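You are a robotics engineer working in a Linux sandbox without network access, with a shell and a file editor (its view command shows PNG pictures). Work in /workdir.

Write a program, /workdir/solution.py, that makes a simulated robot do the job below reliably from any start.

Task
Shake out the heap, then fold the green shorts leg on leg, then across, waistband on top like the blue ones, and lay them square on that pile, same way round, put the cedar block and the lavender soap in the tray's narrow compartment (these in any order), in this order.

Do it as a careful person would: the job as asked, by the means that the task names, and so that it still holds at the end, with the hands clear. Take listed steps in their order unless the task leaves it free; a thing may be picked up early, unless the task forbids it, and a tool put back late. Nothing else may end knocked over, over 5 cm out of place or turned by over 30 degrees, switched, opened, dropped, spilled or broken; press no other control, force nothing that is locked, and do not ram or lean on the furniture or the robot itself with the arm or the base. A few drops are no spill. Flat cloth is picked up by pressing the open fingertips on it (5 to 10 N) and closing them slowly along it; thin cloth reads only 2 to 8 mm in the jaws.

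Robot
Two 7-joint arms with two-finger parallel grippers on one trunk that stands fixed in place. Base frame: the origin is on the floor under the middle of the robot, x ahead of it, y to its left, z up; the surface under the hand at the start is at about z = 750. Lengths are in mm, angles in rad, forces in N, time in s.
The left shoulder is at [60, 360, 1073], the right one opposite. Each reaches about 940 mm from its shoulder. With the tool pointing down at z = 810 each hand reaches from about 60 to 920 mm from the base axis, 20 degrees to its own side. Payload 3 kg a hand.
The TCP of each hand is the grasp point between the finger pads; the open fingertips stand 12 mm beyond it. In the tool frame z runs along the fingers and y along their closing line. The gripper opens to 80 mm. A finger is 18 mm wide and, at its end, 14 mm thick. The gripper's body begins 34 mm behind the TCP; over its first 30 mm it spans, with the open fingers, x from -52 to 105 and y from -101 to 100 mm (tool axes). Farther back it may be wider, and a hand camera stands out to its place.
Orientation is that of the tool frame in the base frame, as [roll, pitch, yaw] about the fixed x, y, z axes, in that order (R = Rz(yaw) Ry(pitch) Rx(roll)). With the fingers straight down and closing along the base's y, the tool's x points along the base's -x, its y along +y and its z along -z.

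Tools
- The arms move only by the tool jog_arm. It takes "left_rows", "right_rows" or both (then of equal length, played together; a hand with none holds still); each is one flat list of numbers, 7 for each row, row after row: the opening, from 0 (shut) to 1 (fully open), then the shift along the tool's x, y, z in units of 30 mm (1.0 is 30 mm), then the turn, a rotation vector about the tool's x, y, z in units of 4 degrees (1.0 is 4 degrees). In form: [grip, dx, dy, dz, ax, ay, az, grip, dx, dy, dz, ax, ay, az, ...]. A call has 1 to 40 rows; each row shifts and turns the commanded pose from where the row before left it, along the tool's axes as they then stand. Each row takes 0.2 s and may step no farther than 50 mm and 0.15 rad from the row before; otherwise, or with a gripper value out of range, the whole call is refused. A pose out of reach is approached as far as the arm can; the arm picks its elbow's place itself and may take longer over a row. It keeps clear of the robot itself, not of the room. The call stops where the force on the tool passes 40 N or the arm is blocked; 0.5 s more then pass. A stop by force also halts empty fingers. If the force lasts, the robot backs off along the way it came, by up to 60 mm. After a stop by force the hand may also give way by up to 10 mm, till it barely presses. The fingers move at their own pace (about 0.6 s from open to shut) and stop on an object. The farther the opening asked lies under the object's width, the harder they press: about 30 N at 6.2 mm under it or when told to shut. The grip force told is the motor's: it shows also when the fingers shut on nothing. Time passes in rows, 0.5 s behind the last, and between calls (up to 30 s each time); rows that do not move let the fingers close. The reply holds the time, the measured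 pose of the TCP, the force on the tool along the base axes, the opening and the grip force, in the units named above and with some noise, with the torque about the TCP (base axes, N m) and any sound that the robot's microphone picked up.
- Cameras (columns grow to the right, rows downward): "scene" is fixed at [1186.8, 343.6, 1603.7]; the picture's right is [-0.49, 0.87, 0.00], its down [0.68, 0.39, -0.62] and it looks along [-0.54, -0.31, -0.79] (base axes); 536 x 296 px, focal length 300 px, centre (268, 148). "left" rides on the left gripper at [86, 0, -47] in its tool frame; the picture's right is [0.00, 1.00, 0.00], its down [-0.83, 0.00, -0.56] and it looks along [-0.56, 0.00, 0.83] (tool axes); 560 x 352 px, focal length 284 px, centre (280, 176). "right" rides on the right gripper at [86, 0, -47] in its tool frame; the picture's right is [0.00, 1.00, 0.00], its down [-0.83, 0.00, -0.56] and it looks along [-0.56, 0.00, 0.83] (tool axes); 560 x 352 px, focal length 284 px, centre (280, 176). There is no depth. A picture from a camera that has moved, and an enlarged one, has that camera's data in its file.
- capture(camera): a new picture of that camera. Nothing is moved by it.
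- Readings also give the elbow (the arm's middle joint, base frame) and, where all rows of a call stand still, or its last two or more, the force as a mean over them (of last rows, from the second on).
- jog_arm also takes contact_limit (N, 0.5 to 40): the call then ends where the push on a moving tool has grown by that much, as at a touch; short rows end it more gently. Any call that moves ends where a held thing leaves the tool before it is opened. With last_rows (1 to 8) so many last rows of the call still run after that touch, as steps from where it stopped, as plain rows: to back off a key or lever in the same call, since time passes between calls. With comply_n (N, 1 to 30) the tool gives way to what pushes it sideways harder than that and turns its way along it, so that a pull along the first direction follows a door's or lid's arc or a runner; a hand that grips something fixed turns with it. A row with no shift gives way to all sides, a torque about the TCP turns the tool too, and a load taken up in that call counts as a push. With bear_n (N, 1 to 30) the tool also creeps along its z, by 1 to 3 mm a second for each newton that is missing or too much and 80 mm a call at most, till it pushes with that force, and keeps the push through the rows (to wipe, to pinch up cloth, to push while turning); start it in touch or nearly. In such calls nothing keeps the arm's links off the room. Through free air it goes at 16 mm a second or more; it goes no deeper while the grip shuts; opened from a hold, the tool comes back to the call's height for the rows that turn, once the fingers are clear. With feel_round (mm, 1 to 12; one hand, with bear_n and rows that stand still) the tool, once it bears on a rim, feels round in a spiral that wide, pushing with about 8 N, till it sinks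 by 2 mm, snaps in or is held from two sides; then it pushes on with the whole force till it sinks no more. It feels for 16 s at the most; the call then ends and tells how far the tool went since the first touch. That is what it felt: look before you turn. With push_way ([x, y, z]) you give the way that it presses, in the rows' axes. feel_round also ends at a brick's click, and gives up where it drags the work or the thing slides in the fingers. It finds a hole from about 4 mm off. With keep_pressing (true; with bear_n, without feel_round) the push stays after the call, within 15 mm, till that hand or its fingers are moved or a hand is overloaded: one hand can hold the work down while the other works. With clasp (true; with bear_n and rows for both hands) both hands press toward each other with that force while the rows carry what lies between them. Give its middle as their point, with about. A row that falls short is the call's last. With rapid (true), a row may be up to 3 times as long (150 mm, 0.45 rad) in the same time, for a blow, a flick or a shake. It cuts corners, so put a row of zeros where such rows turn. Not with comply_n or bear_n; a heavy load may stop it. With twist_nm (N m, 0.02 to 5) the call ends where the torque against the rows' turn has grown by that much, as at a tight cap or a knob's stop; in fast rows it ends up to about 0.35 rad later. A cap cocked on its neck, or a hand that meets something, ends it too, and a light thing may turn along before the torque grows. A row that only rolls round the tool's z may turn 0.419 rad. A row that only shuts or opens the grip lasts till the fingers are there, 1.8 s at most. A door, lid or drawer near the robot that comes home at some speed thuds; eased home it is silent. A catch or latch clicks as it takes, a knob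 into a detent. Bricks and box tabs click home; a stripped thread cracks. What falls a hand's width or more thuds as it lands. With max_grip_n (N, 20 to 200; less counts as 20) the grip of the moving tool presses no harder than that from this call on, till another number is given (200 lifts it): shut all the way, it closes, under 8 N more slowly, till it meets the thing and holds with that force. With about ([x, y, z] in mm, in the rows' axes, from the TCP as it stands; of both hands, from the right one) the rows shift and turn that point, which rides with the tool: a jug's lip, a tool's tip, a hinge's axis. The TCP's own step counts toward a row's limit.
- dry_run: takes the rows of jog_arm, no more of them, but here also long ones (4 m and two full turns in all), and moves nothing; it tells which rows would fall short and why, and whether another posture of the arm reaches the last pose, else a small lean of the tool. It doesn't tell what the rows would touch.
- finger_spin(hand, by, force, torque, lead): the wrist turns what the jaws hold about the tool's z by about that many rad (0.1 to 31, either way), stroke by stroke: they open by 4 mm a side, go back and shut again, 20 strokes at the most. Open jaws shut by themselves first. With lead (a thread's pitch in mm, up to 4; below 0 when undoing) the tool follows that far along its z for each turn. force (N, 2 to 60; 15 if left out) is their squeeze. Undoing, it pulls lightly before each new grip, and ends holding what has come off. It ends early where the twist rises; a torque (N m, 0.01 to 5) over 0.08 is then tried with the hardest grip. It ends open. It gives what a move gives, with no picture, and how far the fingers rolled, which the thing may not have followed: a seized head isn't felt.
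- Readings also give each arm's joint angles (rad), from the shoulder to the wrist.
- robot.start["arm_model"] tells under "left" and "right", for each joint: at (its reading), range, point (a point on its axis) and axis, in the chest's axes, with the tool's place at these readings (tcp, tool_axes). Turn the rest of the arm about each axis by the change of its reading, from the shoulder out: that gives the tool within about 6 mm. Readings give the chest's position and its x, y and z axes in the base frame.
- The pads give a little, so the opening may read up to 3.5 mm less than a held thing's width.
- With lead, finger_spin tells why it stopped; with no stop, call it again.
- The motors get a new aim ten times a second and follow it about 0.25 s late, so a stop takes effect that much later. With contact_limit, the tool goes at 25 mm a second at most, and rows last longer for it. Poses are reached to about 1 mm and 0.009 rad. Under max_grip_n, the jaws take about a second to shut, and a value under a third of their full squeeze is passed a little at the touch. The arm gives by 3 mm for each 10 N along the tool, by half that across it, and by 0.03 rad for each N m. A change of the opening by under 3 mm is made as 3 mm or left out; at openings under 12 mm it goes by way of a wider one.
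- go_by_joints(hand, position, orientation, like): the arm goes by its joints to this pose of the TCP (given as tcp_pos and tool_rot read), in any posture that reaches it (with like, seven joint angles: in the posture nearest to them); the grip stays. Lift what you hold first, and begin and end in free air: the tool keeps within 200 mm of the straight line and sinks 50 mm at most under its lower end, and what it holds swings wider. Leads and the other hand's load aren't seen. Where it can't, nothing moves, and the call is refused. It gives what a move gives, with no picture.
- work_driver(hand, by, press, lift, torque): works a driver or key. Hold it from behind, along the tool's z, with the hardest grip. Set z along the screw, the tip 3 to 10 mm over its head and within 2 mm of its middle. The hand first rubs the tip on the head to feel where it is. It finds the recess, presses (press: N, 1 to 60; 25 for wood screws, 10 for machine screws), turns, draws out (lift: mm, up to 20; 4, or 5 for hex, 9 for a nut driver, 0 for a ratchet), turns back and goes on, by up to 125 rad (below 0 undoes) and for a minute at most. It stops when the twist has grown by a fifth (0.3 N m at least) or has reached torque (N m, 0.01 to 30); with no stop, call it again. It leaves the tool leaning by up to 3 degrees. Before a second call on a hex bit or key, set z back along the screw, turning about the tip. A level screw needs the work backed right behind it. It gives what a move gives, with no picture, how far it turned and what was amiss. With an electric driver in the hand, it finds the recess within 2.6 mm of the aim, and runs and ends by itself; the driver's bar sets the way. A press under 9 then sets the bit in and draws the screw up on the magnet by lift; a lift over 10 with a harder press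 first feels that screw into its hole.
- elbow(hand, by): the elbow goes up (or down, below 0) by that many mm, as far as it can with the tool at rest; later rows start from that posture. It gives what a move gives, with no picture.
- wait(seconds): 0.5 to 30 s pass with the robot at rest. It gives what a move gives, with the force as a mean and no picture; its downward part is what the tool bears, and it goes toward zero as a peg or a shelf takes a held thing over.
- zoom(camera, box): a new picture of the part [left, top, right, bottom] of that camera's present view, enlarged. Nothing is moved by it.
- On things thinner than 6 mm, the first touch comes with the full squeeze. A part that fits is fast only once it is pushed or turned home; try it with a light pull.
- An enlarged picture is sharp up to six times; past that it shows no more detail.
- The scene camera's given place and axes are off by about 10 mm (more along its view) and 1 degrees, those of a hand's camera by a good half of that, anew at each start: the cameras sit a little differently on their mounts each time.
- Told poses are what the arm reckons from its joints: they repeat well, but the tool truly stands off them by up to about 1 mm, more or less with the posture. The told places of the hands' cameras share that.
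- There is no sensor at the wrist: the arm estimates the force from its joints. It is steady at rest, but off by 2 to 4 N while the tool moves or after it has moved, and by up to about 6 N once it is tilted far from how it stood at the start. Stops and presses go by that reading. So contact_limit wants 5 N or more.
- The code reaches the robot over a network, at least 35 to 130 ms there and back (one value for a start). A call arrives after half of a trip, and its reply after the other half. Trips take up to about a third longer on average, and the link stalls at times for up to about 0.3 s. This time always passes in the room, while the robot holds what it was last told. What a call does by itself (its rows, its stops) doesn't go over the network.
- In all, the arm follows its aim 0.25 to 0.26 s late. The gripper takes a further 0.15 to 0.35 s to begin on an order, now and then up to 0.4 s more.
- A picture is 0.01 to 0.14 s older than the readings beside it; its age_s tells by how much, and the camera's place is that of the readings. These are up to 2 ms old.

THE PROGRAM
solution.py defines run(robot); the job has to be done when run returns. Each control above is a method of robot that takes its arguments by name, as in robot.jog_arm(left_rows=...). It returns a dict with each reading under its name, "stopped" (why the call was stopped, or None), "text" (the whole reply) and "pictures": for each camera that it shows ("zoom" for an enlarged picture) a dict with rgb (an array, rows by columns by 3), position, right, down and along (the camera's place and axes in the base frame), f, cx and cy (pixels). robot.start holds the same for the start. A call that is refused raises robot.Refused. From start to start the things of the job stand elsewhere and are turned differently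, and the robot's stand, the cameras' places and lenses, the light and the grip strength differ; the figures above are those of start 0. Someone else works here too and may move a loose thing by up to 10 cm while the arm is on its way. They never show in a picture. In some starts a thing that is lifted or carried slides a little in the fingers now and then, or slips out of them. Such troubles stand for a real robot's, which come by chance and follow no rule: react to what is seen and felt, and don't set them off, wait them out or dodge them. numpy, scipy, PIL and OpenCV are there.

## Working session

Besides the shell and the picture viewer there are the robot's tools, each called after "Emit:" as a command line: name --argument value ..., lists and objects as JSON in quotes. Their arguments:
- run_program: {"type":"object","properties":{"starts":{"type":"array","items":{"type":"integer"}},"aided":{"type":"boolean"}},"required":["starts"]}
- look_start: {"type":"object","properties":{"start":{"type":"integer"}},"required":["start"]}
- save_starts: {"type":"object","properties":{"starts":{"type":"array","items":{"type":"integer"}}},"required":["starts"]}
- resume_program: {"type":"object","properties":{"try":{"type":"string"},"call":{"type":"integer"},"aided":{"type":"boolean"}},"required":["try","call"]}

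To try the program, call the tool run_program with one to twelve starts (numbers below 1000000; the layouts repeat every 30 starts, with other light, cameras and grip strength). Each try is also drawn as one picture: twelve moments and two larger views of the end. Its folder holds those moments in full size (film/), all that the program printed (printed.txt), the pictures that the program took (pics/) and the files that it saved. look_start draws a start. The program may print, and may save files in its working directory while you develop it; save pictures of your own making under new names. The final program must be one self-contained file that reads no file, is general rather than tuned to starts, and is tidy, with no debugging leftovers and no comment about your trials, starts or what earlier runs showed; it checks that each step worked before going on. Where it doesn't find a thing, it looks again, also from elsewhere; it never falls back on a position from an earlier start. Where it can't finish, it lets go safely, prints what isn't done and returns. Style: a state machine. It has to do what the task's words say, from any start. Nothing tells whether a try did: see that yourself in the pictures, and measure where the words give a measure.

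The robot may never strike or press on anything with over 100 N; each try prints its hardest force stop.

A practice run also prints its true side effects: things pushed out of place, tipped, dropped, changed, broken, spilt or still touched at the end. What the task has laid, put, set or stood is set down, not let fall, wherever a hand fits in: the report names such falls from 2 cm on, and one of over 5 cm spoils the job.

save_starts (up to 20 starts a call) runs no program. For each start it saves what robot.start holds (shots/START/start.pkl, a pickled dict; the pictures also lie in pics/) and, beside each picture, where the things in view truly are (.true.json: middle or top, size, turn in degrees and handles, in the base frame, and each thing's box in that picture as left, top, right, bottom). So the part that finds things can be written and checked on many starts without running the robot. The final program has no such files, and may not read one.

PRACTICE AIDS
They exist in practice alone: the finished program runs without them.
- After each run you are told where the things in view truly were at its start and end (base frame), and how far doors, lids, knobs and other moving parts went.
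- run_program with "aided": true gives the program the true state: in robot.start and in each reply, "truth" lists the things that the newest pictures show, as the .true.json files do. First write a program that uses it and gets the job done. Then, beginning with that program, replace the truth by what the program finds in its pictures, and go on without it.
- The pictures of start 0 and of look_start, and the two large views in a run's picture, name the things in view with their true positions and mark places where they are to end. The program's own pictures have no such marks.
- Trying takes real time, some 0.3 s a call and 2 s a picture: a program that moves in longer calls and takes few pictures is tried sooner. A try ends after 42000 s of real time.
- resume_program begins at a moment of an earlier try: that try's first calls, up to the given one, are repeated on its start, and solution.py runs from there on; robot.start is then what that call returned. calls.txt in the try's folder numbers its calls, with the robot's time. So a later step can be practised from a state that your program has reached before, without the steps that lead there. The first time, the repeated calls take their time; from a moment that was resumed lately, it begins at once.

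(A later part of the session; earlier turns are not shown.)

```bash
cd /workdir && cat dev/cloth.py; cat /tmp/c.py; cat dev/dbg.py dev/dbg2.py dev/e8.py dev/e9.py
```

```text
# ---------------------------------------------------------------- the shorts

def mirrored(half):
    return half + [(x, -y) for x, y in half[::-1] if y]


class Shape:
    """An outline of the shorts: the origin is the middle of the waist, the legs point to -x."""

    def __init__(self, corners):
        self.corners = np.array(corners, float)
        edges = zip(self.corners, np.roll(self.corners, -1, 0))
        self.outline = np.vstack([np.linspace(a, b, int(np.linalg.norm(b - a) / 2), False) for a, b in edges])
        self.tree = cKDTree(self.outline)
        moments = cv2.moments(self.corners.astype(np.float32))
        self.area = moments["m00"]
        self.middle = np.array([moments["m10"], moments["m01"]]) / self.area


WAIST, HEM, LENGTH = 195.0, 277.0, 462.0
ONE_SIDE = [(0, 0), (0, WAIST), (-40, WAIST + 2), (-130, 236), (-260, 266), (-LENGTH, HEM), (-442, 33), (-265, 14),
            (-250, 0)]
FLAT = Shape(mirrored(ONE_SIDE))
STRADDLED = Shape(mirrored([(0, 0), (0, WAIST), (-45, 200), (-190, 270), (-345, 290), (-240, 0)]))
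LEG_ON_LEG = Shape([(x, -y) for x, y in ONE_SIDE])


class Corner:
    """A tip of the cloth's outline and the way into the cloth from there."""

    def __init__(self, tip, inward):
        self.tip, self.inward = np.array(tip, float), unit(inward)


class Cloth:
    """The shorts as they lie, seen from above."""

    def __init__(self, grid, mask):
        self.points = grid.xy[mask]
        self.outline = grid.outline(mask)
        self.area = grid.area(mask)
        self.cell = grid.cell
        self.sparse = grid.xy[::3, ::3][mask[::3, ::3]]

    def around(self, point, radius):
        return self.points[np.linalg.norm(self.points - point, axis=1) < radius]

    def corner_at(self, tip):
        return Corner(tip, self.around(tip, 50.0).mean(0) - tip)

    def corner(self, outward, near=None, radius=80.0):
        """The outline's farthest tip in a direction, within the radius if a place is named."""
        outline = self.outline
        if near is not None:
            distance = np.linalg.norm(outline - near, axis=1)
            outline = outline[distance < max(radius, distance.min() + 20.0)]
        reach = outline @ unit(outward)
        best = outline[np.argmax(reach)]
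        level = (reach > reach.max() - 3.0) & (np.linalg.norm(outline - best, axis=1) < 30.0)
        return self.corner_at(outline[level].mean(0))

    def tips(self):
        """The outline's corners, the sharpest first."""
        outline = self.outline[::3]
        fullness = np.array([(np.linalg.norm(self.sparse - p, axis=1) < 45.0).sum() for p in outline])
        fullness = fullness * (3 * self.cell) ** 2 / (np.pi * 45.0 ** 2)
        tips = []
        for i in np.argsort(fullness):
            if fullness[i] < 0.45 and all(np.linalg.norm(outline[i] - t.tip) > 70.0 for t in tips):
                tips.append(self.corner_at(outline[i]))
        return tips

    def fit(self, shape):
        """The mean gap between the shape's outline and the cloth's at their best match, and that frame."""
        tree, seen, drawn = cKDTree(self.outline), self.outline[::7], shape.outline[::7]

        def frame(pose):
            return Frame(pose[:2] - Frame([0.0, 0.0], pose[2]).world(shape.middle), wrap(pose[2]))

        def gaps(pose):
            placed = frame(pose)
            return np.concatenate([shape.tree.query(placed.local(seen))[0], tree.query(placed.world(drawn))[0]])

        poses = [np.array([*self.sparse.mean(0), yaw]) for yaw in range(0, 360, 10)]
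        means = np.array([gaps(pose).mean() for pose in poses])
        lows = [i for i in np.argsort(means) if means[i] <= min(means[i - 1], means[(i + 1) % 36])]
        fits = [optimize.least_squares(gaps, poses[i], loss="soft_l1", f_scale=10.0, x_scale=[1.0, 1.0, 0.2],
                                       max_nfev=12) for i in lows[:3]]
        best = min(fits, key=lambda fit: fit.fun.mean())
        return best.fun.mean(), frame(best.x)

    def waist_corner(self, frame, side):
        return self.corner(np.array([1.0, 0.75 * side]) @ frame.axes, frame.world([0.0, WAIST * side]))

    def middle_line(self, frame):
        """Two places to pinch: in the middle of the waistband, and across the gap between the legs."""
        local = frame.local(self.outline)
        gap = local[(abs(local[:, 1]) < 70.0) & (abs(local[:, 0] + 300.0) < 120.0)]
        crotch = gap[gap[:, 0] > gap[:, 0].max() - 5.0].mean(0) if len(gap) else np.array([-250.0, 0.0])
        waist = np.median(local[(abs(local[:, 1] - crotch[1]) < 25.0) & (local[:, 0] > -120.0), 0])
        between = np.array([min(crotch[0] - 20.0, -340.0), crotch[1]])
        while between[0] < crotch[0] - 20.0:
            row = gap[abs(gap[:, 0] - between[0]) < 4.0, 1]
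            if len(row) == 0 or np.ptp(row) < 58.0:
                between[1] = (row.min() + row.max()) / 2 if len(row) else between[1]
                break
            between[0] += 5.0
        return frame.world([waist - 32.0, 0.7 * crotch[1]]), frame.world(between)


def find_cloth(pic, grid, least=8000.0, z=TABLE_Z + 5.0):
    mask = cloth_mask(grid, pic, z)
    return Cloth(grid, mask) if grid.area(mask) > least else None


def hanging_length(pic, hand_pos):
    """How far the cloth reaches down from the hand, in a picture taken from the side."""
    rows, columns = np.nonzero(largest(ndimage.binary_opening(likeness(pic, "green") > 0, iterations=2)))
    if len(rows) < 500:
        return None
    ways = ((columns[:, None] - pic["cx"]) * pic["right"] + (rows[:, None] - pic["cy"]) * pic["down"]
            + pic["f"] * pic["along"])
    toward = unit((hand_pos - pic["position"])[:2])
    depth = (hand_pos - pic["position"])[:2] @ toward / np.maximum(ways[:, :2] @ toward, 1.0)
    return hand_pos[2] - np.percentile(pic["position"][2] + depth * ways[:, 2], 0.1)


# ---------------------------------------------------------------- grasps

BODY = np.array([[x, y, -34.0] for x in (-52, 0, 45) for y in (-100, -50, 0, 50, 100)]
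                + [[105.0, y, -34.0] for y in (-25, 25)])


def clearance(pos, rot, opening, obstacles):
    """The least gap from the gripper's body to the table and from body or fingers to an obstacle."""
    fingers = [[x, s * (opening / 2 + y), TIP] for x in (-9, 9) for s in (-1, 1) for y in (0, 16)]
    points = pos + np.vstack([BODY, fingers]) @ rot.T
    heights = points[:, 2] - TABLE_Z
    return min([heights[:len(BODY)].min()]
               + [np.hypot(box.distance(points), np.maximum(heights - box.size[2], 0.0)).min()
                  for box in obstacles])


def attainable(hand, pos, rot):
    stretch, roll = wrist_state(hand, pos, rot)
    return WRIST_NEAR < stretch < WRIST_REACH and -198.0 < roll < 108.0


class Pinch:
    """Where and how a hand stands to pinch up cloth."""

    def __init__(self, xy, yaw, lean, opening, floor):
        self.xy, self.yaw, self.opening = np.array(xy, float), yaw, opening
        self.tilt = direction(yaw) * lean
        self.rot = orientation(yaw, self.tilt)
        self.pos = at(xy, floor + 9.0 * abs(np.sin(np.radians(lean)))) - self.rot[:, 2] * TIP


def plan_pinch(hand, xy, closing, obstacles, later=0.0, leeway=90.0, opening=76.0, floor=TABLE_Z,
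               facing=None):
    """The most upright pinch that closes near the given heading and leaves room for a later turn."""
    azimuth = heading(at(xy, 0.0) - SHOULDER[hand])
    options = []
    for off in np.arange(-leeway, leeway + 1.0, 10.0):
        for flip in (90.0, -90.0):
            yaw = wrist_yaw(hand, at(xy, 0.0), closing + off + flip)
            strain = max(abs(yaw + t - azimuth + 45.0 * SIDE[hand]) for t in (0.0, later))
            for lean in (0, 5, -5, 10, -10, 14, -15, -20, -25, -30, -35, -40):
                cost = 0.6 * abs(off) + abs(lean) + 0.04 * strain + max(strain - 135.0, 0.0)
                if facing is not None and abs(wrap(yaw - facing)) > 100.0:
                    cost += 20.0
                options.append((cost, yaw, lean))
    for _, yaw, lean in sorted(options):
        pinch = Pinch(xy, yaw, lean, opening, floor)
        if attainable(hand, pinch.pos, pinch.rot) and clearance(pinch.pos, pinch.rot, opening, obstacles) > 6.0:
            return pinch
    return None


class Carry:
    """How the right hand takes a block, and how it stands to set it down."""

    def __init__(self, take, put, width):
        self.take, self.put, self.width = take, put, width


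def plan_carry(block, spot, near_block, near_spot):
    """Grips across the block's width if there is room, else across its length."""
    outward = unit(block.origin - SHOULDER["right"][:2])
    options = [(cost + abs(lean) + 3.0 * side, quarter, spare, flip, lean, side, end)
               for cost, quarter, spare in ((0, 0, 24), (8, 0, 16), (25, 90, 14), (40, 0, 10))
               for flip in (0, 180) for end in (90, -90)
               for lean in (0, -10, 10, -20, -30) for side in (0, 4, 8, 12, 16)]
    for _, quarter, spare, flip, lean, side, end in sorted(options):
        opening = min(block.size[0 if quarter else 1] + spare, 80.0)
        pos = at(block.origin, TABLE_Z + TIP + 5.0 + opening / 2 * np.sin(np.radians(side)))
        yaw = wrist_yaw("right", pos, block.yaw + quarter + flip)
        slant = np.array([lean, side * np.sign(direction(yaw + 90.0) @ outward)])
        take = Way(pos, yaw, slant @ Frame(pos, yaw).axes, opening / 80.0)
        pos = at(spot.origin, pos[2] + TRAY_FLOOR)
        yaw = wrist_yaw("right", pos, spot.yaw + end)
        put = Way(pos, yaw, slant @ Frame(pos, yaw).axes)
        if all(attainable("right", way.pos, orientation(way.yaw, way.tilt))
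               and clearance(way.pos, orientation(way.yaw, way.tilt), opening, boxes) > 4.0
               for way, boxes in ((take, near_block), (put, near_spot))):
            return Carry(take, put, block.size[0 if quarter else 1])
    return None
import json,sys
for f in ('core','vis','cloth'): exec(open(f'/workdir/dev/{f}.py').read())
for st in range(30):
    T=json.load(open(f'/workdir/shots/{st}/pics/000_scene.true.json'))['things']
    g=lambda n:max([t for t in T if t['name']==n],key=lambda t:t['centre'][2])
    t=g('pine linen tray'); tray=Box(t['centre'],wrap(t['yaw'],90),TRAY); b=g('folded blue shorts'); y=wrap(b['yaw'],90)
    pile=Frame(Frame(b['centre'],y).world([134,156]),y); stack=Box(pile.world(-FOLDED/2),pile.yaw,[*FOLDED+20,76])
    B={n:Box(g(n)['centre'],g(n)['yaw'],BLOCKS[n][1]) for n in BLOCKS}; out=f'{st} pile{tray.local(pile.origin).round()} {pile.yaw-tray.yaw:.0f} '
    for n,x in (('cedar block',-45),('lavender soap',75)):
        blk=B.pop(n); p=plan_carry(blk,Frame(tray.world([x,172]),tray.yaw),[tray,stack,*B.values()],[stack])
        out+=f"| {tray.local(blk.origin).round()} {wrap(blk.yaw,180):.0f} gap{tray.distance(blk.corners()).min():.0f} "+(f"w{p.width:.0f} o{p.take.grip*80:.0f} yaw{p.take.yaw:.0f} {p.take.tilt.round()} put{p.put.yaw:.0f} {p.put.tilt.round()}" if p else 'NONE')
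    print(out)

import time as _time, pickle as _pickle
_T0=_time.time(); _LOG=open('log.txt','w'); _DATA=[]
def dlog(*a):
    print(*a,file=_LOG,flush=True)
_call=Arms.call
def _logged(self,name,**k):
    r=_call(self,name,**k)
    self.n=getattr(self,'n',0)+1
    extra=[l for l in r['text'].split('\n') if not l.startswith(('left_','right_','chest','clock','left joints','right joints','pictures'))]
    t=truth(r) or {}
    if name in('capture','zoom'):
        for c,p in r['pictures'].items():
            _pickle.dump({'pic':p,'cam':k['camera'],'truth':r.get('truth'),'tcp':{h:(self.pos(h),self.rot(h),self.gap(h)) for h in HANDS},'tag':getattr(self,'tag','')},open(f'p{self.n:03d}.pkl','wb'))
        dlog(f"[{self.n}] {name} {k['camera']} {getattr(self,'tag','')}")
    else:
        f=lambda v:' '.join(f'{x:.0f}' for x in v)
        dlog(f"[{self.n} {r.get('clock',0):.1f}s {_time.time()-_T0:.0f}r] {getattr(self,'tag','')} "+' '.join(f"{h[0].upper()}({f(self.pos(h))}) g{self.gap(h)} f({f(self.force(h))})" for h in HANDS),'|',' / '.join(f(c) for c in t.get('own_corners',[])+[t.get('neck',[])]),t.get('lies_open',''),t.get('top_z',''),' '.join(extra)[:400])
    return r
Arms.call=_logged
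def truth(r,name='green shorts'):
    for x in r.get('truth') or []:
        if x['name']==name: return x
def variant(robot,n):
    return int(abs(robot.start['left_tcp_pos'][0]*10+robot.start['right_tcp_pos'][1]*30))%n

def note(*a):
    with np.printoptions(precision=1,suppress=True):
        dlog('  #',*[round(x,3) if isinstance(x,float) else x for x in a])
def _run(self,state,stop=lambda job,name:False):
    self.count={}
    while state:
        name=state.__name__; self.arms.tag=name; self.count[name]=self.count.get(name,0)+1
        if stop(self,name): return
        if self.arms.last.get('clock',0)>LIMIT and name=='look': dlog('TIME'); return
        try: state=state()
        except Mishap as m:
            note('MISHAP',m); state=self.let_go
LIMIT=1e9
Job.run=_run
_survey=Job.survey
def survey(self):
    r=_survey(self)
    room=dict(mount={h:self.mount[h].round(3).tolist() for h in HANDS},near=float(self.near),left=float(self.left),tray=[*self.tray.origin.round(1).tolist(),round(self.tray.yaw,2)],pile=[*self.pile.origin.round(1).tolist(),round(self.pile.yaw,2)],blocks={n:[*b.origin.round(1).tolist(),round(b.yaw,1)] for n,b in self.blocks.items()})
    dlog('ROOM',room); _pickle.dump(room,open('room.pkl','wb'))
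    return r
Job.survey=survey
def furnish(job,room):
    job.mount={h:np.array(v) for h,v in room['mount'].items()}; job.near=room['near']; job.left=room['left']
    job.tray=Box(room['tray'][:2],room['tray'][2],TRAY); job.pile=Frame(room['pile'][:2],room['pile'][2])
    job.blocks={n:Box(b[:2],b[2],BLOCKS[n][1]) for n,b in room['blocks'].items()}
    _pickle.dump(room,open('room.pkl','wb'))
def snap(job,tag):
    old=getattr(job.arms,'tag',''); job.arms.tag=tag; job.arms.zoom('scene',[110,20,380,200]); job.arms.tag=old
Way.__repr__=lambda w:f'Way({np.round(w.pos)},{w.yaw:.0f},{np.round(w.tilt)},{w.grip})'

ROOM={'mount': {'left': [-4.222, 6.077, 3.256, 0.151, -0.128, -0.633], 'right': [-0.873, 3.627, -2.099, -0.472, -0.211, -0.958]}, 'near': 340.0, 'left': 504.0, 'tray': [556.2, -355.8, 0.0], 'pile': [689.4, -244.0, -0.67], 'blocks': {'cedar block': [777.4, -203.8, 69.0]}}
def run(robot):
    job=Job(robot); furnish(job,ROOM); A=job.arms; A.tag='look'
    job.cloth=job.see_cloth(True); m,job.frame=job.cloth.fit(FLAT)
    job.run(job.fold_legs,lambda j,n: n in('look','let_go','stow'))

ROOM={'mount': {'left': [-4.222, 6.077, 3.256, 0.151, -0.128, -0.633], 'right': [-0.873, 3.627, -2.099, -0.472, -0.211, -0.958]}, 'near': 340.0, 'left': 504.0, 'tray': [556.2, -355.8, 0.0], 'pile': [689.4, -244.0, -0.67], 'blocks': {'cedar block': [777.4, -203.8, 69.0]}}
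BACK,GATHER=75.,1
def fold_legs(self):
    arms=self.arms; cloth,frame=self.cloth,self.frame
    loc=frame.local(cloth.outline); inner=loc[(abs(loc[:,1])<70)&(loc[:,0]>-430)&(loc[:,0]<-180)]
    apex=inner[inner[:,0]>inner[:,0].max()-5].mean(0)
    waist=np.median(loc[(abs(loc[:,1]-apex[1])<25)&(loc[:,0]>-90),0])
    row=inner[abs(inner[:,0]-apex[0]+BACK)<4,1] if BACK>10 else apex[1:]
    pts={'left':frame.world([waist-32,apex[1]]),'right':frame.world([apex[0]-BACK,(row.min()+row.max())/2])}
    note('centre',apex,waist,row.min(),row.max(),pts)
    pinches={h:plan_pinch(h,pts[h],frame.yaw+90,self.obstacles(),leeway=0.,opening=80.,facing={'left':180.,'right':0.}[h]) for h in HANDS}
    pinches['left']=Pinch(pts['left'],pinches['left'].yaw,-20.,80.,TABLE_Z)
    note({h:(p.yaw,p.tilt) for h,p in pinches.items()})
    for _ in range(GATHER):
        p=pinches['right']
        self.travel({h:Way(q.pos+55*UP,q.yaw,q.tilt,1.) for h,q in pinches.items()})
        self.go({'right':[Way(p.pos+40*UP),Way(p.pos-10*p.rot[:,2])]},step=30.)
        arms.play({'right':[(*arms.aim['right'],g) for g in (1,1,1,.8,.6,.45,.45)]},bear_n=6.)
        self.go({'right':[Way(p.pos+25*UP),Way(p.pos+50*UP,grip=1.)]},step=25.)
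        pass
    self.pinch(pinches)
    span=np.linalg.norm(pts['left']-pts['right']); y0=self.left-130-span/2; mid=(pts['left']+pts['right'])/2
    def both(*P): return {h:[Way(at(np.array([x,y])+direction(a)*span/2*SIDE[h],TABLE_Z+z),pinches[h].yaw-frame.yaw+a,UPRIGHT) for x,y,z,a in P] for h in HANDS}
    self.go(both((*mid,70,frame.yaw+5),(*mid,170,25),(mid[0]+30,y0,270,50),(mid[0]+80,y0,340,70),(self.near+400,y0,350,90)),step=45.,hold=2)
    self.check_hold(*HANDS)
    self.shake(HANDS,np.array([-70.,0,0]),2)
    pass
    n=self.near
    self.go(both((n+460,y0,320,90),(n+420,y0,275,90),(n+320,y0,170,90),(n+200,y0,70,90),(n+90,y0,45,90),(n+70,y0,28,90)),step=40.)
    self.check_hold(*HANDS)
    self.release(HANDS)
    return self.check_legs
Job.fold_legs=fold_legs
def mock_setup(r):
    r.poly=lambda:(Frame([810,170],0).world(FLAT.corners),755)
def run(robot):
    job=Job(robot); furnish(job,ROOM); A=job.arms; A.tag='look'
    job.variant=(0.,18.,8.)
    job.cloth=job.see_cloth(True); m,job.frame=job.cloth.fit(FLAT)
    job.run(job.fold_legs,lambda j,n: n in('look','let_go','fold_across'))
    A.zoom('left',[60,90,400,300]); job.travel({'right':view('right',[job.near+230,-130,900],[job.near+200,150,750],90)}); job.see('right')
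```

```bash
cd /workdir && cat dev/vis.py dev/cal.py dev/mk.sh dev/l.sh dev/v5.py dev/v6.py dev/v2.py; cat dev/e8m.py; cat dev/mock.py
```

```text
# ---------------------------------------------------------------- seeing

class Map:
    """A grid on a level plane; rows run along x, columns along y."""

    def __init__(self, x0, x1, y0, y1, cell):
        self.origin, self.cell = np.array([x0, y0], float), float(cell)
        self.xy = np.stack(np.meshgrid(np.arange(x0, x1, cell), np.arange(y0, y1, cell), indexing="ij"), -1)

    def view(self, pic, layer, z, outside=0.0):
        """A layer of the picture as it lies on the plane at height z."""
        points = np.concatenate([self.xy, np.full(self.xy.shape[:2] + (1,), z)], -1)
        pixels = (project(pic, points) - 0.5).astype(np.float32)
        return cv2.remap(layer, pixels[..., 0], pixels[..., 1], cv2.INTER_LINEAR,
                         borderMode=cv2.BORDER_CONSTANT, borderValue=outside)

    def outline(self, mask):
        contours = cv2.findContours(mask.astype(np.uint8), cv2.RETR_EXTERNAL, cv2.CHAIN_APPROX_NONE)[0]
        return self.origin + max(contours, key=cv2.contourArea)[:, 0, ::-1] * self.cell

    def area(self, mask):
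        return mask.sum() * self.cell ** 2

    def opened(self, mask, width):
        size = int(width / self.cell) | 1
        return cv2.morphologyEx(mask.astype(np.uint8), cv2.MORPH_OPEN, np.ones((size, size), np.uint8)) > 0


class Frame:
    """A place and a heading on the table."""

    def __init__(self, origin, yaw):
        self.origin, self.yaw = np.array(origin[:2], float), float(yaw)
        self.axes = np.stack([direction(yaw), direction(yaw + 90.0)])

    def world(self, local):
        return self.origin + np.asarray(local, float) @ self.axes

    def local(self, world):
        return (np.asarray(world, float)[..., :2] - self.origin) @ self.axes.T


class Box(Frame):
    """A box that stands on the table; its size is along its heading, across it and up."""

    def __init__(self, origin, yaw, size):
        super().__init__(origin, yaw)
        self.size = np.array(size, float)

    def corners(self):
        return self.world(np.array([[1, 1], [-1, 1], [-1, -1], [1, -1]]) * self.size[:2] / 2)

    def distance(self, points):
        return np.linalg.norm(np.maximum(abs(self.local(points)) - self.size[:2] / 2, 0.0), axis=-1)


def colours(pic):
    """Log ratios green/red and green/blue, and log brightness, each relative to the grey table."""
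    logs = np.log(cv2.GaussianBlur(pic["rgb"].astype(np.float32), (0, 0), 0.7) + 6.0)
    layers = np.dstack([logs[..., 1] - logs[..., 0], logs[..., 1] - logs[..., 2], logs[..., 1]])
    some = layers[::4, ::4].reshape(-1, 3)
    grey = some[(abs(some[:, 0] + 0.02) < 0.1) & (abs(some[:, 1] - 0.06) < 0.12) & (some[:, 2] > 4.4)]
    table = np.median(grey, 0) if len(grey) > 200 else np.array([-0.02, 0.07, 5.0])
    return layers - table.astype(np.float32)


def likeness(pic, stuff):
    """Above zero where the picture has that stuff's colour, in warm light or in cool."""
    red, blue, light = np.moveaxis(colours(pic), -1, 0)
    green, warm = 0.6 * red + 0.4 * blue, blue - red
    tests = {"green": (green - 0.07, red + 0.01),
             "blue": (-warm - 0.17, -0.3 - light, 0.03 - green),
             "pine": (warm + 0.35 * light - 0.15,),
             "cedar": (warm - 0.25, warm + 0.3 * light - 0.24, 0.01 - green, light + 2.2),
             "soap": (-green - 0.06, 0.14 - warm, light + 1.4),
             "table": (0.38 - warm, light + 1.15)}
    return np.min(tests[stuff], 0)


def largest(mask):
    labels, count = ndimage.label(mask)
    if count == 0:
        return mask
    return labels == 1 + np.argmax(np.bincount(labels.ravel())[1:])


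def coloured(grid, pic, stuff, z):
    return grid.opened(grid.view(pic, likeness(pic, stuff), z, -1.0) > 0, 5.0)


def cloth_mask(grid, pic, z):
    return ndimage.binary_fill_holes(largest(coloured(grid, pic, "green", z)))


def rectangle(points):
    """The smallest rectangle round the points, headed within 45 degrees of the base's x."""
    yaw = wrap(cv2.minAreaRect(points.astype(np.float32))[2], 90.0)
    frame = Frame([0.0, 0.0], yaw)
    low, high = frame.local(points).min(0), frame.local(points).max(0)
    return Box(frame.world((low + high) / 2), yaw, [*(high - low), 0.0])


def find_table(pic):
    """The x of the table's near edge and the y of its left edge."""
    grid = Map(220, 900, -100, 760, 2)
    top = largest(grid.opened(coloured(grid, pic, "table", TABLE_Z), 30.0))
    if grid.area(top) < 1e5:
        return None
    near = np.percentile(np.argmax(top, 0)[top.sum(0) > 100], 25)
    left = np.percentile((top.shape[1] - np.argmax(top[:, ::-1], 1))[top.sum(1) > 100], 75)
    return grid.origin + np.array([near, left]) * grid.cell


def find_tray(pic, near):
    grid = Map(near + 4, near + 620, -820, 60, 1.5)
    z = TABLE_Z + TRAY[2]
    wood = grid.view(pic, likeness(pic, "pine"), z, -1.0) > 0
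    filled = ndimage.binary_fill_holes(wood | coloured(grid, pic, "blue", z) | coloured(grid, pic, "green", z))
    tray = largest(grid.opened(filled, 8.0))
    for _ in range(2):
        if grid.area(tray) < 0.7 * TRAY[0] * TRAY[1]:
            return None
        whole = rectangle(grid.outline(largest(grid.opened(tray, 150.0))))
        tray &= whole.distance(grid.xy) < 4.0
    seen = rectangle(grid.outline(tray))
    if np.abs(seen.size[:2] - TRAY[:2]).max() > 22.0:
        return None
    return Box(seen.origin, seen.yaw, TRAY)


def find_pile(pic, tray):
    """The top pair's frame: at the corner of its waistband and its middle fold, x toward the waistband."""
    grid = Map(tray.origin[0] - 220, tray.origin[0] + 220, tray.origin[1] - 270, tray.origin[1] + 270, 1)
    blue = largest(coloured(grid, pic, "blue", PILE_Z) & (tray.distance(grid.xy) == 0))
    if grid.area(blue) < 0.6 * FOLDED[0] * FOLDED[1]:
        return None
    seen = rectangle(grid.outline(blue))
    return Frame(seen.world(seen.size[:2] / 2), seen.yaw)


def find_block(pic, name, grid, allowed, floor=TABLE_Z, tolerance=6.0):
    """Fits the block's box to each patch of its colour and returns the best fit, if it is good."""
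    size = np.array(BLOCKS[name][1])
    labels, count = ndimage.label(coloured(grid, pic, BLOCKS[name][0], floor + size[2]) & allowed)
    ways = np.stack([direction(a) for a in range(0, 360, 10)], 1)
    eye, shrink = pic["position"][:2], 1.0 - size[2] / (pic["position"][2] - floor)
    best = (tolerance, None)
    for patch in (labels == n + 1 for n in range(count)):
        if not 0.6 < grid.area(patch) / (size[0] * size[1]) < 2.6:
            continue
        outline = grid.outline(patch)
        extent = (outline @ ways).max(0)

        def misfit(pose):
            top = Box(pose[:2], pose[2], size).corners()
            return (np.vstack([top, eye + (top - eye) * shrink]) @ ways).max(0) - 1.0 - extent

        for yaw in (0.0, 45.0, 90.0, 135.0):
            fit = optimize.least_squares(misfit, [*outline.mean(0), yaw], loss="soft_l1", f_scale=2.0)
            if np.std(fit.fun) + 0.4 * abs(np.mean(fit.fun)) < best[0]:
                best = np.std(fit.fun) + 0.4 * abs(np.mean(fit.fun)), Box(fit.x[:2], fit.x[2], size)
    return best[1]


def remounted(pic, error):
    """The picture with its camera shifted (mm) and turned (degrees) in the camera's own axes."""
    axes = np.stack([pic["right"], pic["down"], pic["along"]], 1).astype(float)
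    turned = axes @ Rotation.from_rotvec(np.radians(error[3:])).as_matrix()
    return dict(pic, position=pic["position"] + axes @ error[:3],
                right=turned[:, 0], down=turned[:, 1], along=turned[:, 2])


def rays(pic, pixels):
    ways = unproject(pic, pixels, TABLE_Z) - pic["position"]
    return ways / np.linalg.norm(ways, axis=-1, keepdims=True)


def common_marks(first, second):
    """Pixels of the same marks in two pictures, matched in their views from above."""
    grid = Map(330, 960, -680, 380, 1.5)
    views, seen = [], True
    for pic in (first, second):
        light = np.log(pic["rgb"].astype(np.float32).mean(2) + 15.0)
        clear = np.ones_like(light)
        clear[int(0.82 * len(clear)):] = 0.0
        view = grid.view(pic, light, TABLE_Z + 15.0)
        views.append(cv2.GaussianBlur(view, (0, 0), 1.0) - cv2.GaussianBlur(view, (0, 0), 6.0))
        seen = seen & (grid.view(pic, clear, TABLE_Z + 15.0) > 0.99)
    half, search = 10, 20
    seen = ndimage.binary_erosion(seen, np.ones((1, 2 * half + 15)))
    seen = ndimage.binary_erosion(seen, np.ones((2 * half + 15, 1)))
    seen[:half + search], seen[-half - search - 1:] = False, False
    seen[:, :half + search], seen[:, -half - search - 1:] = False, False
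    spots = cv2.goodFeaturesToTrack(views[0], 250, 0.004, 9, mask=seen.astype(np.uint8), blockSize=9)
    pairs = []
    for col, row in [] if spots is None else spots[:, 0].astype(int):
        patch, field = (view[row - r:row + r + 1, col - r:col + r + 1]
                        for view, r in zip(views, (half, half + search)))
        score = cv2.matchTemplate(field, patch, cv2.TM_CCOEFF_NORMED)
        i, j = np.unravel_index(np.argmax(score), score.shape)
        if score[i, j] < 0.75 or min(i, j) < 3 or max(i, j) > 2 * search - 3:
            continue
        rivals = score.copy()
        rivals[i - 3:i + 4, j - 3:j + 4] = -1.0
        if rivals.max() < score[i, j] - 0.06:
            peak = [k + 0.5 * (a - c) / (a - 2 * b + c) for k, (a, b, c) in
                    ((i, score[i - 1:i + 2, j]), (j, score[i, j - 1:j + 2]))]
            pairs.append([(row, col), np.add((row - search, col - search), peak)])
    xy = grid.origin + np.reshape(pairs, (-1, 2, 2)) * grid.cell
    points = np.concatenate([xy, np.full((len(xy), 2, 1), TABLE_Z + 15.0)], 2)
    return project(first, points[:, 0]), project(second, points[:, 1])


def mount_errors(views):
    """How each hand's camera sits off its told place: rays to the same mark have to meet."""
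    links = [(a, b, *common_marks(views[a][1], views[b][1]))
             for a in range(len(views)) for b in range(a)]
    spread = np.tile([4.0, 4.0, 4.0, 0.5, 0.5, 0.5], 2)

    def misfit(errors):
        pics = [remounted(pic, errors.reshape(2, 6)[HANDS.index(hand)]) for hand, pic in views]
        misses = [errors / spread]
        for a, b, here, there in links:
            normal = np.cross(rays(pics[a], here), rays(pics[b], there))
            normal /= np.maximum(np.linalg.norm(normal, axis=1, keepdims=True), 0.05)
            misses.append(normal @ (pics[a]["position"] - pics[b]["position"]))
        return np.concatenate(misses)

    errors = np.zeros(12)
    for scale in (5.0, 1.0):
        errors = optimize.least_squares(misfit, errors, loss="cauchy", f_scale=scale, x_scale=spread).x
    return dict(zip(HANDS, errors.reshape(2, 6)))
#!/bin/bash
cd /workdir; cat "$@" > solution.py; python3 -m py_compile solution.py
#!/bin/bash
grep -v 'capture\|zoom' /workdir/runs/$1/log.txt | sed 's/; the commanded pose.*//' | cut -c1-${2:-210}
import sys
exec(open('/workdir/dev/show.py').read()); exec(open('/workdir/dev/cal.py').read()); exec(open('/workdir/dev/cloth.py').read())
def room(run):
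    try: return pickle.load(open(f'/workdir/runs/{run}/room.pkl','rb'))
    except Exception: return None
def cal(run,d):
    r=room(run)
    if r and d['cam'] in HANDS: d['pic']=remounted(d['pic'],np.array(r['mount'][d['cam']]))
    return d
def top(run,d,G=Map(290,930,-200,540,2),fit=True):
    d=cal(run,d); im=draw(d,G); px=lambda p:((p-G.origin)/G.cell)[...,::-1].round().astype(np.int32)
    c=find_cloth(d['pic'],G)
    if c and fit and c.area>8e4:
        fs=[(*c.fit(s),s) for s in (FLAT,STRADDLED,LEG_ON_LEG)]; m,f,s=min(fs,key=lambda x:x[0])
        if m<30: cv2.polylines(im,[px(f.world(s.corners))],True,(0,0,255),1)
        cv2.putText(im,' '.join('%.0f'%x[0] for x in fs)+' a%.0f'%(c.area/1e3),(3,im.shape[0]-5),0,.42,(0,0,0),1)
    return im
if __name__=='__main__':
    ims=[]
    for run in sys.argv[1:]:
        ims+=[top(run,d) for d in pics(run,'','left') if d['tag'] in('look','check_legs')]
    tile(ims,'/workdir/dev/v.png',5)
exec(open('/workdir/dev/v5.py').read().split("if __name__")[0])
BLUE=np.array([[0,0],[0,-192],[-40,-194],[-150,-243],[-268,-274],[-268,0]]); BLUE2=np.array([[-268,-274],[-72,-286],[-72,-215]])
def pile(run,d,z=805):
    r=room(run); x,y=r['tray'][:2]; G=Map(x-200,x+200,y-240,y+200,0.8); d=cal(run,d); im=draw(d,G,z)
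    px=lambda p:((np.array(p)-G.origin)/G.cell)[...,::-1].round().astype(np.int32); f=Frame(r['pile'][:2],r['pile'][2])
    cv2.polylines(im,[px(f.world(BLUE))],True,(0,0,255),1); cv2.polylines(im,[px(f.world(BLUE2))],False,(0,0,255),1)
    return im
if __name__=='__main__':
    ims=[]
    for run in sys.argv[1:]:
        for d in pics(run):
            if d['tag']=='check_legs': ims.append(top(run,d,Map(320,760,-100,500,1.09)))
            if d['tag']=='check_pile' and d['pic']['f']<400: ims.append(pile(run,d))
            if d['tag'] in('lifted','laid','side') and len(sys.argv)<3: ims.append(draw(d))
    tile(ims,'/workdir/dev/v.png',3)
import sys
exec(open('/workdir/dev/show.py').read())
run=sys.argv[1]; tag=sys.argv[2] if len(sys.argv)>2 else ''
ims=[draw(d) for d in pics(run,tag)]
ims=[cv2.resize(i,(640,int(640*i.shape[0]/i.shape[1])),interpolation=cv2.INTER_CUBIC) for i in ims]
tile(ims,'/workdir/dev/v.png',3)

JOB=[]
def mock_setup(r):
    r.start['pictures']={'scene':r.start['pictures']['scene']}
    def poly():
        j=JOB[0]; t=j.arms.tag
        if j.tray is None: return None
        f=Frame([j.near+480,j.tray.corners()[:,1].max()+320],0)
        if t in('look','fold_legs'): return f.world(FLAT.corners),755
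        if t in('check_legs',): return Frame([j.near+55,j.left-90],90).world(LEG_ON_LEG.corners),755
        if t in('check_pile',): return j.pile.world([[0,0],[0,-190],[-265,-270],[-265,0]]),800
    r.poly=poly
    r.shut=lambda:JOB[0].plan.width if JOB[0].arms.tag.endswith('_block') else 4.
    jog=r.jog_arm
    def jog2(**k):
        out=jog(**k); j=JOB[0]
        if j.arms.tag=='put_block' and 'contact_limit' in k:
            for t in r.truth:
                if t['name']==j.loose[0]: t['centre']=list(r.cmd['right'][0]); t['yaw']=90.*(j.plan.width<50); t['foot_top_z']=[756,779]
        return out
    r.jog_arm=jog2
def run(robot):
    job=Job(robot); JOB[:]=[job]; A=job.arms; A.tag='survey'; job.survey(); A.tag='look'
    job.variant=(0.,18.,8.); job.held=('waist',[])
    job.run(job.look,lambda j,n: n in('let_go','take_pair'))
import sys,pickle,numpy as np,cv2,json,os,importlib.util
from scipy.spatial.transform import Rotation as Rot
class Refused(Exception): pass
class Mock:
    Refused=Refused
    def __init__(s,start=1,render=None):
        s.start=pickle.load(open(f'/workdir/shots/{start}/start.pkl','rb')); s.m=s.start['arm_model']
        s.truth=json.load(open(f'/workdir/shots/{start}/pics/000_scene.true.json'))['things']; s.start['truth']=s.truth
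        s.q={h:np.array(s.m[h]['at']) for h in s.m}; s.clock=0; s.g={h:80. for h in s.m}; s.poly=None; s.no=start
        s.cmd={h:s.fk(h,s.q[h])[:2] for h in s.m}; s.n=0
    def fk(s,h,q):
        m=s.m[h]; R=np.eye(3); t=np.zeros(3); ax=[];pt=[]
        for i in range(7):
            a=np.array(m['axis'][i]); p=np.array(m['point'][i]); ax.append(R@a); pt.append(R@p+t)
            Q=Rot.from_rotvec(a/np.linalg.norm(a)*(q[i]-m['at'][i])).as_matrix(); t=t+R@(p-Q@p); R=R@Q
        p=R@np.array(m['tcp'])+t; T=Rot.from_matrix(R@np.array(m['tool_axes']).T).as_matrix()
        J=np.array([np.r_[np.cross(a,p-b),a*300] for a,b in zip(ax,pt)]).T
        return p+[0,0,1073],T,J,pt
    def ik(s,h,p,R):
        q=s.q[h].copy(); lo,hi=np.array(s.m[h]['range']).T; lo=lo.copy(); lo[3]=0.55
        for it in range(25):
            P,T,J,_=s.fk(h,q); e=np.r_[p-P,Rot.from_matrix(R@T.T).as_rotvec()*300]
            if it>2 and np.abs(e).max()<.2: break
            Ji=J.T@np.linalg.inv(J@J.T+100*np.eye(6)); n=np.zeros(7); n[2]=-.05*q[2]*(it<3)
            q=np.clip(q+np.clip(Ji@e+(np.eye(7)-Ji@J)@n,-.2,.2),lo,hi)
        s.q[h]=q; return np.linalg.norm(e[:3]),np.linalg.norm(e[3:])/300
    def reply(s):
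        r={'stopped':None,'text':'','pictures':{},'clock':s.clock,'truth':s.truth}
        for h in s.m:
            p,R=s.fk(h,s.q[h])[:2]
            r.update({h+'_tcp_pos':p.tolist(),h+'_tool_rot':Rot.from_matrix(R).as_euler('xyz').tolist(),h+'_finger_gap':round(max(s.g[h],4),1),h+'_force':[0,0,0],h+'_gripper_force':0,h+'_joint angles':s.q[h].tolist()})
        return r
    def jog_arm(s,left_rows=None,right_rows=None,**k):
        s.n+=1; rows={h:np.array(r).reshape(-1,7) for h,r in (('left',left_rows),('right',right_rows)) if r is not None}
        n={len(r) for r in rows.values()}; assert len(n)==1; n=n.pop(); assert 1<=n<=40
        lim=3 if k.get('rapid') else 1; worst={}; near=1e9; bend=9; s.closest=(1e9,)
        for i in range(n):
            for h,r in rows.items():
                g,d,w=r[i,0],r[i,1:4]*30,r[i,4:]*np.radians(4)
                assert 0<=g<=1 and np.linalg.norm(d)<=50*lim and np.linalg.norm(w)<=.15*lim,(h,i,g,d,w)
                p,R=s.cmd[h]; s.cmd[h]=(p+R@d,R@Rot.from_rotvec(w).as_matrix()); s.g[h]=g*80 if g>0 else s.shut()
                e=s.ik(h,*s.cmd[h])
                if e[0]>3 or e[1]>.03: worst[h]=(i,n,np.round(e,2),s.cmd[h][0].round(),s.q[h].round(2))
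            near=min(near,s.clearance()); bend=min(bend,s.q['left'][5],s.q['right'][5])
        if worst: print('call',s.n,'SHORT',worst)
        if bend<.25: print('call',s.n,'WRIST',round(bend,2))
        if near<float(os.environ.get('NEAR',15)): print('call',s.n,'NEAR',round(near),[s.cmd[h][0].round() for h in s.m],*s.closest[1:])
        for h in worst: s.cmd[h]=s.fk(h,s.q[h])[:2]
        s.clock+=n*.2+.6; return s.reply()
    def shut(s): return 4.
    def clearance(s):
        B={}
        for h in s.m:
            p,R,_,pt=s.fk(h,s.q[h]); pt=[x+[0,0,1073] for x in pt]
            b=[(pt[3]+(pt[4]-pt[3])*t,60) for t in np.linspace(0,1,6)]+[(p-R[:,2]*z,50) for z in (130,170,210,260)]+[(p+R@[0,y,-65],33) for y in (-70,-35,0,35,70)]+[(p+R@[80,0,-55],28),(p,10)]
            B[h]=(np.array([x[0] for x in b]),np.array([x[1] for x in b]))
        D=np.linalg.norm(B['left'][0][:,None]-B['right'][0][None],axis=2)-B['left'][1][:,None]-B['right'][1][None]; i,j=np.unravel_index(D.argmin(),D.shape)
        if D.min()<s.closest[0]: s.closest=(D.min().round(),i,j,B['left'][0][i].round(),B['right'][0][j].round())
        return D.min()
    def wait(s,seconds): s.n+=1; s.clock+=seconds; return s.reply()
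    def cam(s,c):
        if c=='scene': return dict(s.start['pictures']['scene'])
        p,R=s.fk(c,s.q[c])[:2]
        return dict(position=p+R@[86,0,-47],right=R@[0,1,0],down=R@[-.8268,0,-.5625],along=R@[-.5625,0,.8268],f=283.5,cx=280.,cy=176.,rgb=np.zeros((352,560,3),np.uint8))
    def draw(s,pic):
        im=np.full(pic['rgb'].shape,(90,50,25),np.uint8); T={}
        for t in s.truth[::-1]: T[t['name']]=t
        def fill(P,z,c):
            P=np.c_[np.array(P,float)[:,:2],np.broadcast_to(z,len(P))]
            P=np.vstack([np.linspace(a,b,30) for a,b in zip(P,np.roll(P,-1,0))])-pic['position']; d=P@pic['along']; P=P[d>25]; d=d[d>25]
            if len(d)>2: cv2.fillPoly(im,[np.clip(np.c_[pic['cx']+pic['f']*(P@pic['right'])/d-.5,pic['cy']+pic['f']*(P@pic['down'])/d-.5]*16,-3e5,3e5).astype(np.int32)],c,cv2.LINE_AA,4)
        def rect(t,size=None,off=(0,0)):
            a=np.radians(t['yaw']); R=np.array([[np.cos(a),np.sin(a)],[-np.sin(a),np.cos(a)]])
            return np.array(t['centre'][:2])+(np.array([[1,1],[-1,1],[-1,-1],[1,-1]])*np.array(size or t['size'][:2])/2+off)@R
        dx=50*(s.no==23); fill([[340+dx,502-dx],[340+dx,-800],[1100,-800],[1100,502-dx]],750,(150,148,143))
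        fill(rect(T['pine linen tray']),774,(225,195,130))
        fill(rect(max([t for t in s.truth if 'blue' in t['name']],key=lambda t:t['centre'][2]),(285,265),(-14,0)),786,(60,65,95))
        for n,c in(('cedar block',(205,130,85)),('lavender soap',(185,150,195))):
            for z in np.linspace(750,T[n]['foot_top_z'][1],8): fill(rect(T[n]),z,c)
        P=s.poly() if s.poly else None
        if P is not None: fill(P[0],P[1],(70,100,70))
        pic['rgb']=im; return pic
    def capture(s,camera):
        s.n+=1; r=s.reply(); r['pictures']={camera:s.draw(s.cam(camera))}; return r
    def zoom(s,camera,box):
        s.n+=1; p=s.cam(camera); H,W=p['rgb'].shape[:2]; k=min(W/(box[2]-box[0]),H/(box[3]-box[1]))
        p['cx']=W/2+(p['cx']-(box[0]+box[2])/2)*k; p['cy']=H/2+(p['cy']-(box[1]+box[3])/2)*k; p['f']*=k
        r=s.reply(); r['pictures']={'zoom':s.draw(p)}; return r
def load_solution():
    os.makedirs('/tmp/mock',exist_ok=True); os.chdir('/tmp/mock')
    sp=importlib.util.spec_from_file_location('solution','/workdir/solution.py'); m=importlib.util.module_from_spec(sp); sp.loader.exec_module(m); return m
if __name__=='__main__':
    m=load_solution()
    for st in sys.argv[1:]:
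        r=Mock(int(st))
        if hasattr(m,'mock_setup'): m.mock_setup(r)
        m.run(r); print('clock',r.clock,'calls',r.n)
```

```bash
cd /workdir && python3 /tmp/c.py; ls; ls tries 2>/dev/null
```

```text
0 pile[136. 111.] 0 | [226. 156.] 72 gap27 w40 o64 yaw72 [ -6. -19.] put88 [ -1. -20.]| [231.  20.] 87 gap40 w66 o80 yaw177 [20. -1.] put88 [ -1. -20.]
1 pile[134. 111.] 0 | [223. 149.] 67 gap21 w40 o64 yaw67 [ -4. -20.] put90 [  4. -20.]| [226.  48.] 83 gap31 w66 o80 yaw173 [20. -2.] put90 [ -0. -20.]
2 pile[133. 113.] 1 | [223. 259.] -85 gap36 w40 o64 yaw-85 [-2. 20.] put89 [ -0. -20.]| [227.  91.] -61 gap23 w66 o80 yaw29 [-16. -13.] put89 [  4. -20.]
3 pile[132. 113.] 1 | [242. 171.] -70 gap41 w40 o64 yaw-70 [-7. 19.] put90 [ -0. -20.]| [247.  19.] 78 gap50 w66 o80 yaw168 [20. -4.] put90 [ -0. -20.]
4 pile[133. 114.] 1 | [224. 137.] -86 gap33 w70 o80 yaw184 [20.  1.] put92 [  1. -20.]| [244.  15.] 84 gap48 w66 o80 yaw174 [20. -2.] put92 [  1. -20.]
5 pile[135. 112.] 0 | [248. 201.] -86 gap58 w40 o64 yaw-86 [-1. 20.] put91 [  0. -20.]| [224.  48.] -72 gap24 w66 o80 yaw198 [19.  6.] put91 [  0. -20.]
6 pile[132. 113.] 1 | [218. 197.] -82 gap25 w40 o56 yaw98 [  4. -30.] put90 [ -0. -30.]| [250.  53.] -70 gap49 NONE
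7 pile[132. 113.] 1 | [233. 179.] 60 gap28 w40 o64 yaw60 [  0. -23.] put90 [ 12. -20.]| [223.  25.] -90 gap32 w66 o80 yaw180 [20. -0.] put90 [ -0. -20.]
8 pile[133. 114.] 1 | [239. 230.] -80 gap54 w40 o64 yaw-80 [-3. 20.] put92 [  1. -20.]| [227.  89.] -82 gap33 w66 o80 yaw188 [20.  3.] put92 [  1. -20.]
9 pile[133. 113.] 1 | [248. 269.] -70 gap74 w40 o64 yaw110 [  7. -19.] put87 [ -1. -20.]| [243. 106.] -84 gap47 w66 o80 yaw186 [20.  2.] put87 [ -1. -20.]
10 pile[132. 113.] 1 | [256. 219.] -54 gap52 w40 o64 yaw126 [ 12. -16.] put90 [ -0. -20.]| [231.  84.] 53 gap24 NONE
11 pile[132. 114.] 1 | [251. 201.] 68 gap48 w70 o80 yaw158 [19. -7.] put91 [  0. -20.]| [255.  53.] -84 gap61 w42 o66 yaw-84 [-2. 20.] put91 [  0. -20.]
12 pile[133. 113.] 1 | [227. 264.] -66 gap54 w40 o64 yaw-66 [-8. 18.] put89 [ -0. -20.]| [242. 129.] -77 gap43 w42 o66 yaw-77 [-4. 19.] put89 [ -0. -20.]
13 pile[132. 113.] 1 | [221. 166.] -79 gap25 w70 o80 yaw191 [20.  4.] put90 [ -0. -20.]| [231.  19.] 72 gap31 w66 o80 yaw-18 [-14.  21.] put90 [-16. -20.]
14 pile[132. 113.] 1 | [247. 233.] 78 gap50 w40 o64 yaw78 [  4. -21.] put91 [  8. -20.]| [241. 122.] 86 gap47 w66 o80 yaw176 [20. -1.] put91 [  0. -20.]
15 pile[133. 114.] 1 | [250. 221.] 60 gap46 w70 o80 yaw150 [ 17. -10.] put89 [ -0. -20.]| [240.  28.] 73 gap40 w66 o80 yaw163 [19. -6.] put89 [ -0. -20.]
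16 pile[132. 113.] 1 | [221. 228.] -71 gap40 w40 o64 yaw-71 [-7. 19.] put90 [ -0. -20.]| [237.  86.] -76 gap39 w66 o80 yaw194 [19.  5.] put90 [ -0. -20.]
17 pile[132. 113.] 1 | [237. 200.] -75 gap40 w40 o64 yaw-75 [-5. 19.] put90 [ -0. -20.]| [219. 106.] 79 gap22 w66 o80 yaw-11 [-20.   4.] put90 [ -0. -20.]
18 pile[133. 113.] 1 | [230. 162.] 85 gap39 w40 o64 yaw85 [ -2. -20.] put87 [ -1. -20.]| [238.  45.] 87 gap47 w66 o80 yaw177 [20. -1.] put87 [ -1. -20.]
19 pile[135. 111.] 0 | [247. 222.] 72 gap49 w70 o80 yaw162 [19. -6.] put88 [ -1. -20.]| [244.  40.] -70 gap42 NONE
20 pile[132. 113.] 1 | [234. 209.] -74 gap39 w40 o64 yaw-74 [-6. 19.] put89 [ -0. -20.]| [265.  84.] 57 gap59 w42 o66 yaw57 [ -8. -19.] put89 [  4. -20.]
21 pile[135. 111.] 0 | [251. 182.] -66 gap49 w40 o64 yaw-66 [-8. 18.] put91 [  0. -20.]| [243.  73.] 89 gap51 w66 o80 yaw179 [20. -0.] put91 [  0. -20.]
22 pile[133. 113.] 1 | [231. 146.] 54 gap25 w40 o64 yaw54 [ -2. -23.] put88 [ 11. -20.]| [228.  30.] 53 gap22 NONE
23 pile[133. 113.] 1 | [256. 208.] -75 gap60 w40 o64 yaw105 [ 13. -17.] put89 [  8. -20.]| [250.  43.] 79 gap54 w66 o80 yaw169 [20. -4.] put89 [ -0. -20.]
24 pile[133. 114.] 1 | [231. 169.] -83 gap36 w70 o80 yaw187 [20.  2.] put89 [ -0. -20.]| [218.  70.] 75 gap19 w66 o80 yaw-15 [-19.   5.] put89 [ -0. -20.]
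25 pile[132. 113.] 1 | [220. 203.] 73 gap21 w40 o56 yaw73 [ -2. -20.] put90 [  4. -20.]| [216.  88.] 83 gap21 w66 o80 yaw-7 [-18.  14.] put90 [-12. -20.]
26 pile[132. 113.] 1 | [234. 175.] -90 gap44 w40 o64 yaw90 [ -0. -20.] put90 [  0. -20.]| [228.  73.] 79 gap31 w66 o80 yaw169 [20. -4.] put90 [  0. -20.]
27 pile[133. 114.] 1 | [258. 188.] 75 gap60 w40 o64 yaw75 [  3. -21.] put88 [  7. -20.]| [230.  53.] 88 gap39 w66 o80 yaw178 [20. -1.] put88 [ -1. -20.]
28 pile[135. 111.] 0 | [211. 207.] 87 gap19 w70 o80 yaw-3 [-20.   9.] put90 [ -8. -20.]| [245.  63.] -85 gap51 w66 o80 yaw185 [20.  2.] put90 [  0. -20.]
29 pile[132. 113.] 1 | [233. 174.] 71 gap33 w40 o64 yaw71 [ -3. -20.] put89 [  4. -20.]| [229.  72.] -89 gap37 w66 o80 yaw181 [20.  0.] put89 [ -0. -20.]
__pycache__
dev
pics
runs
shots
solution.py
start0
```

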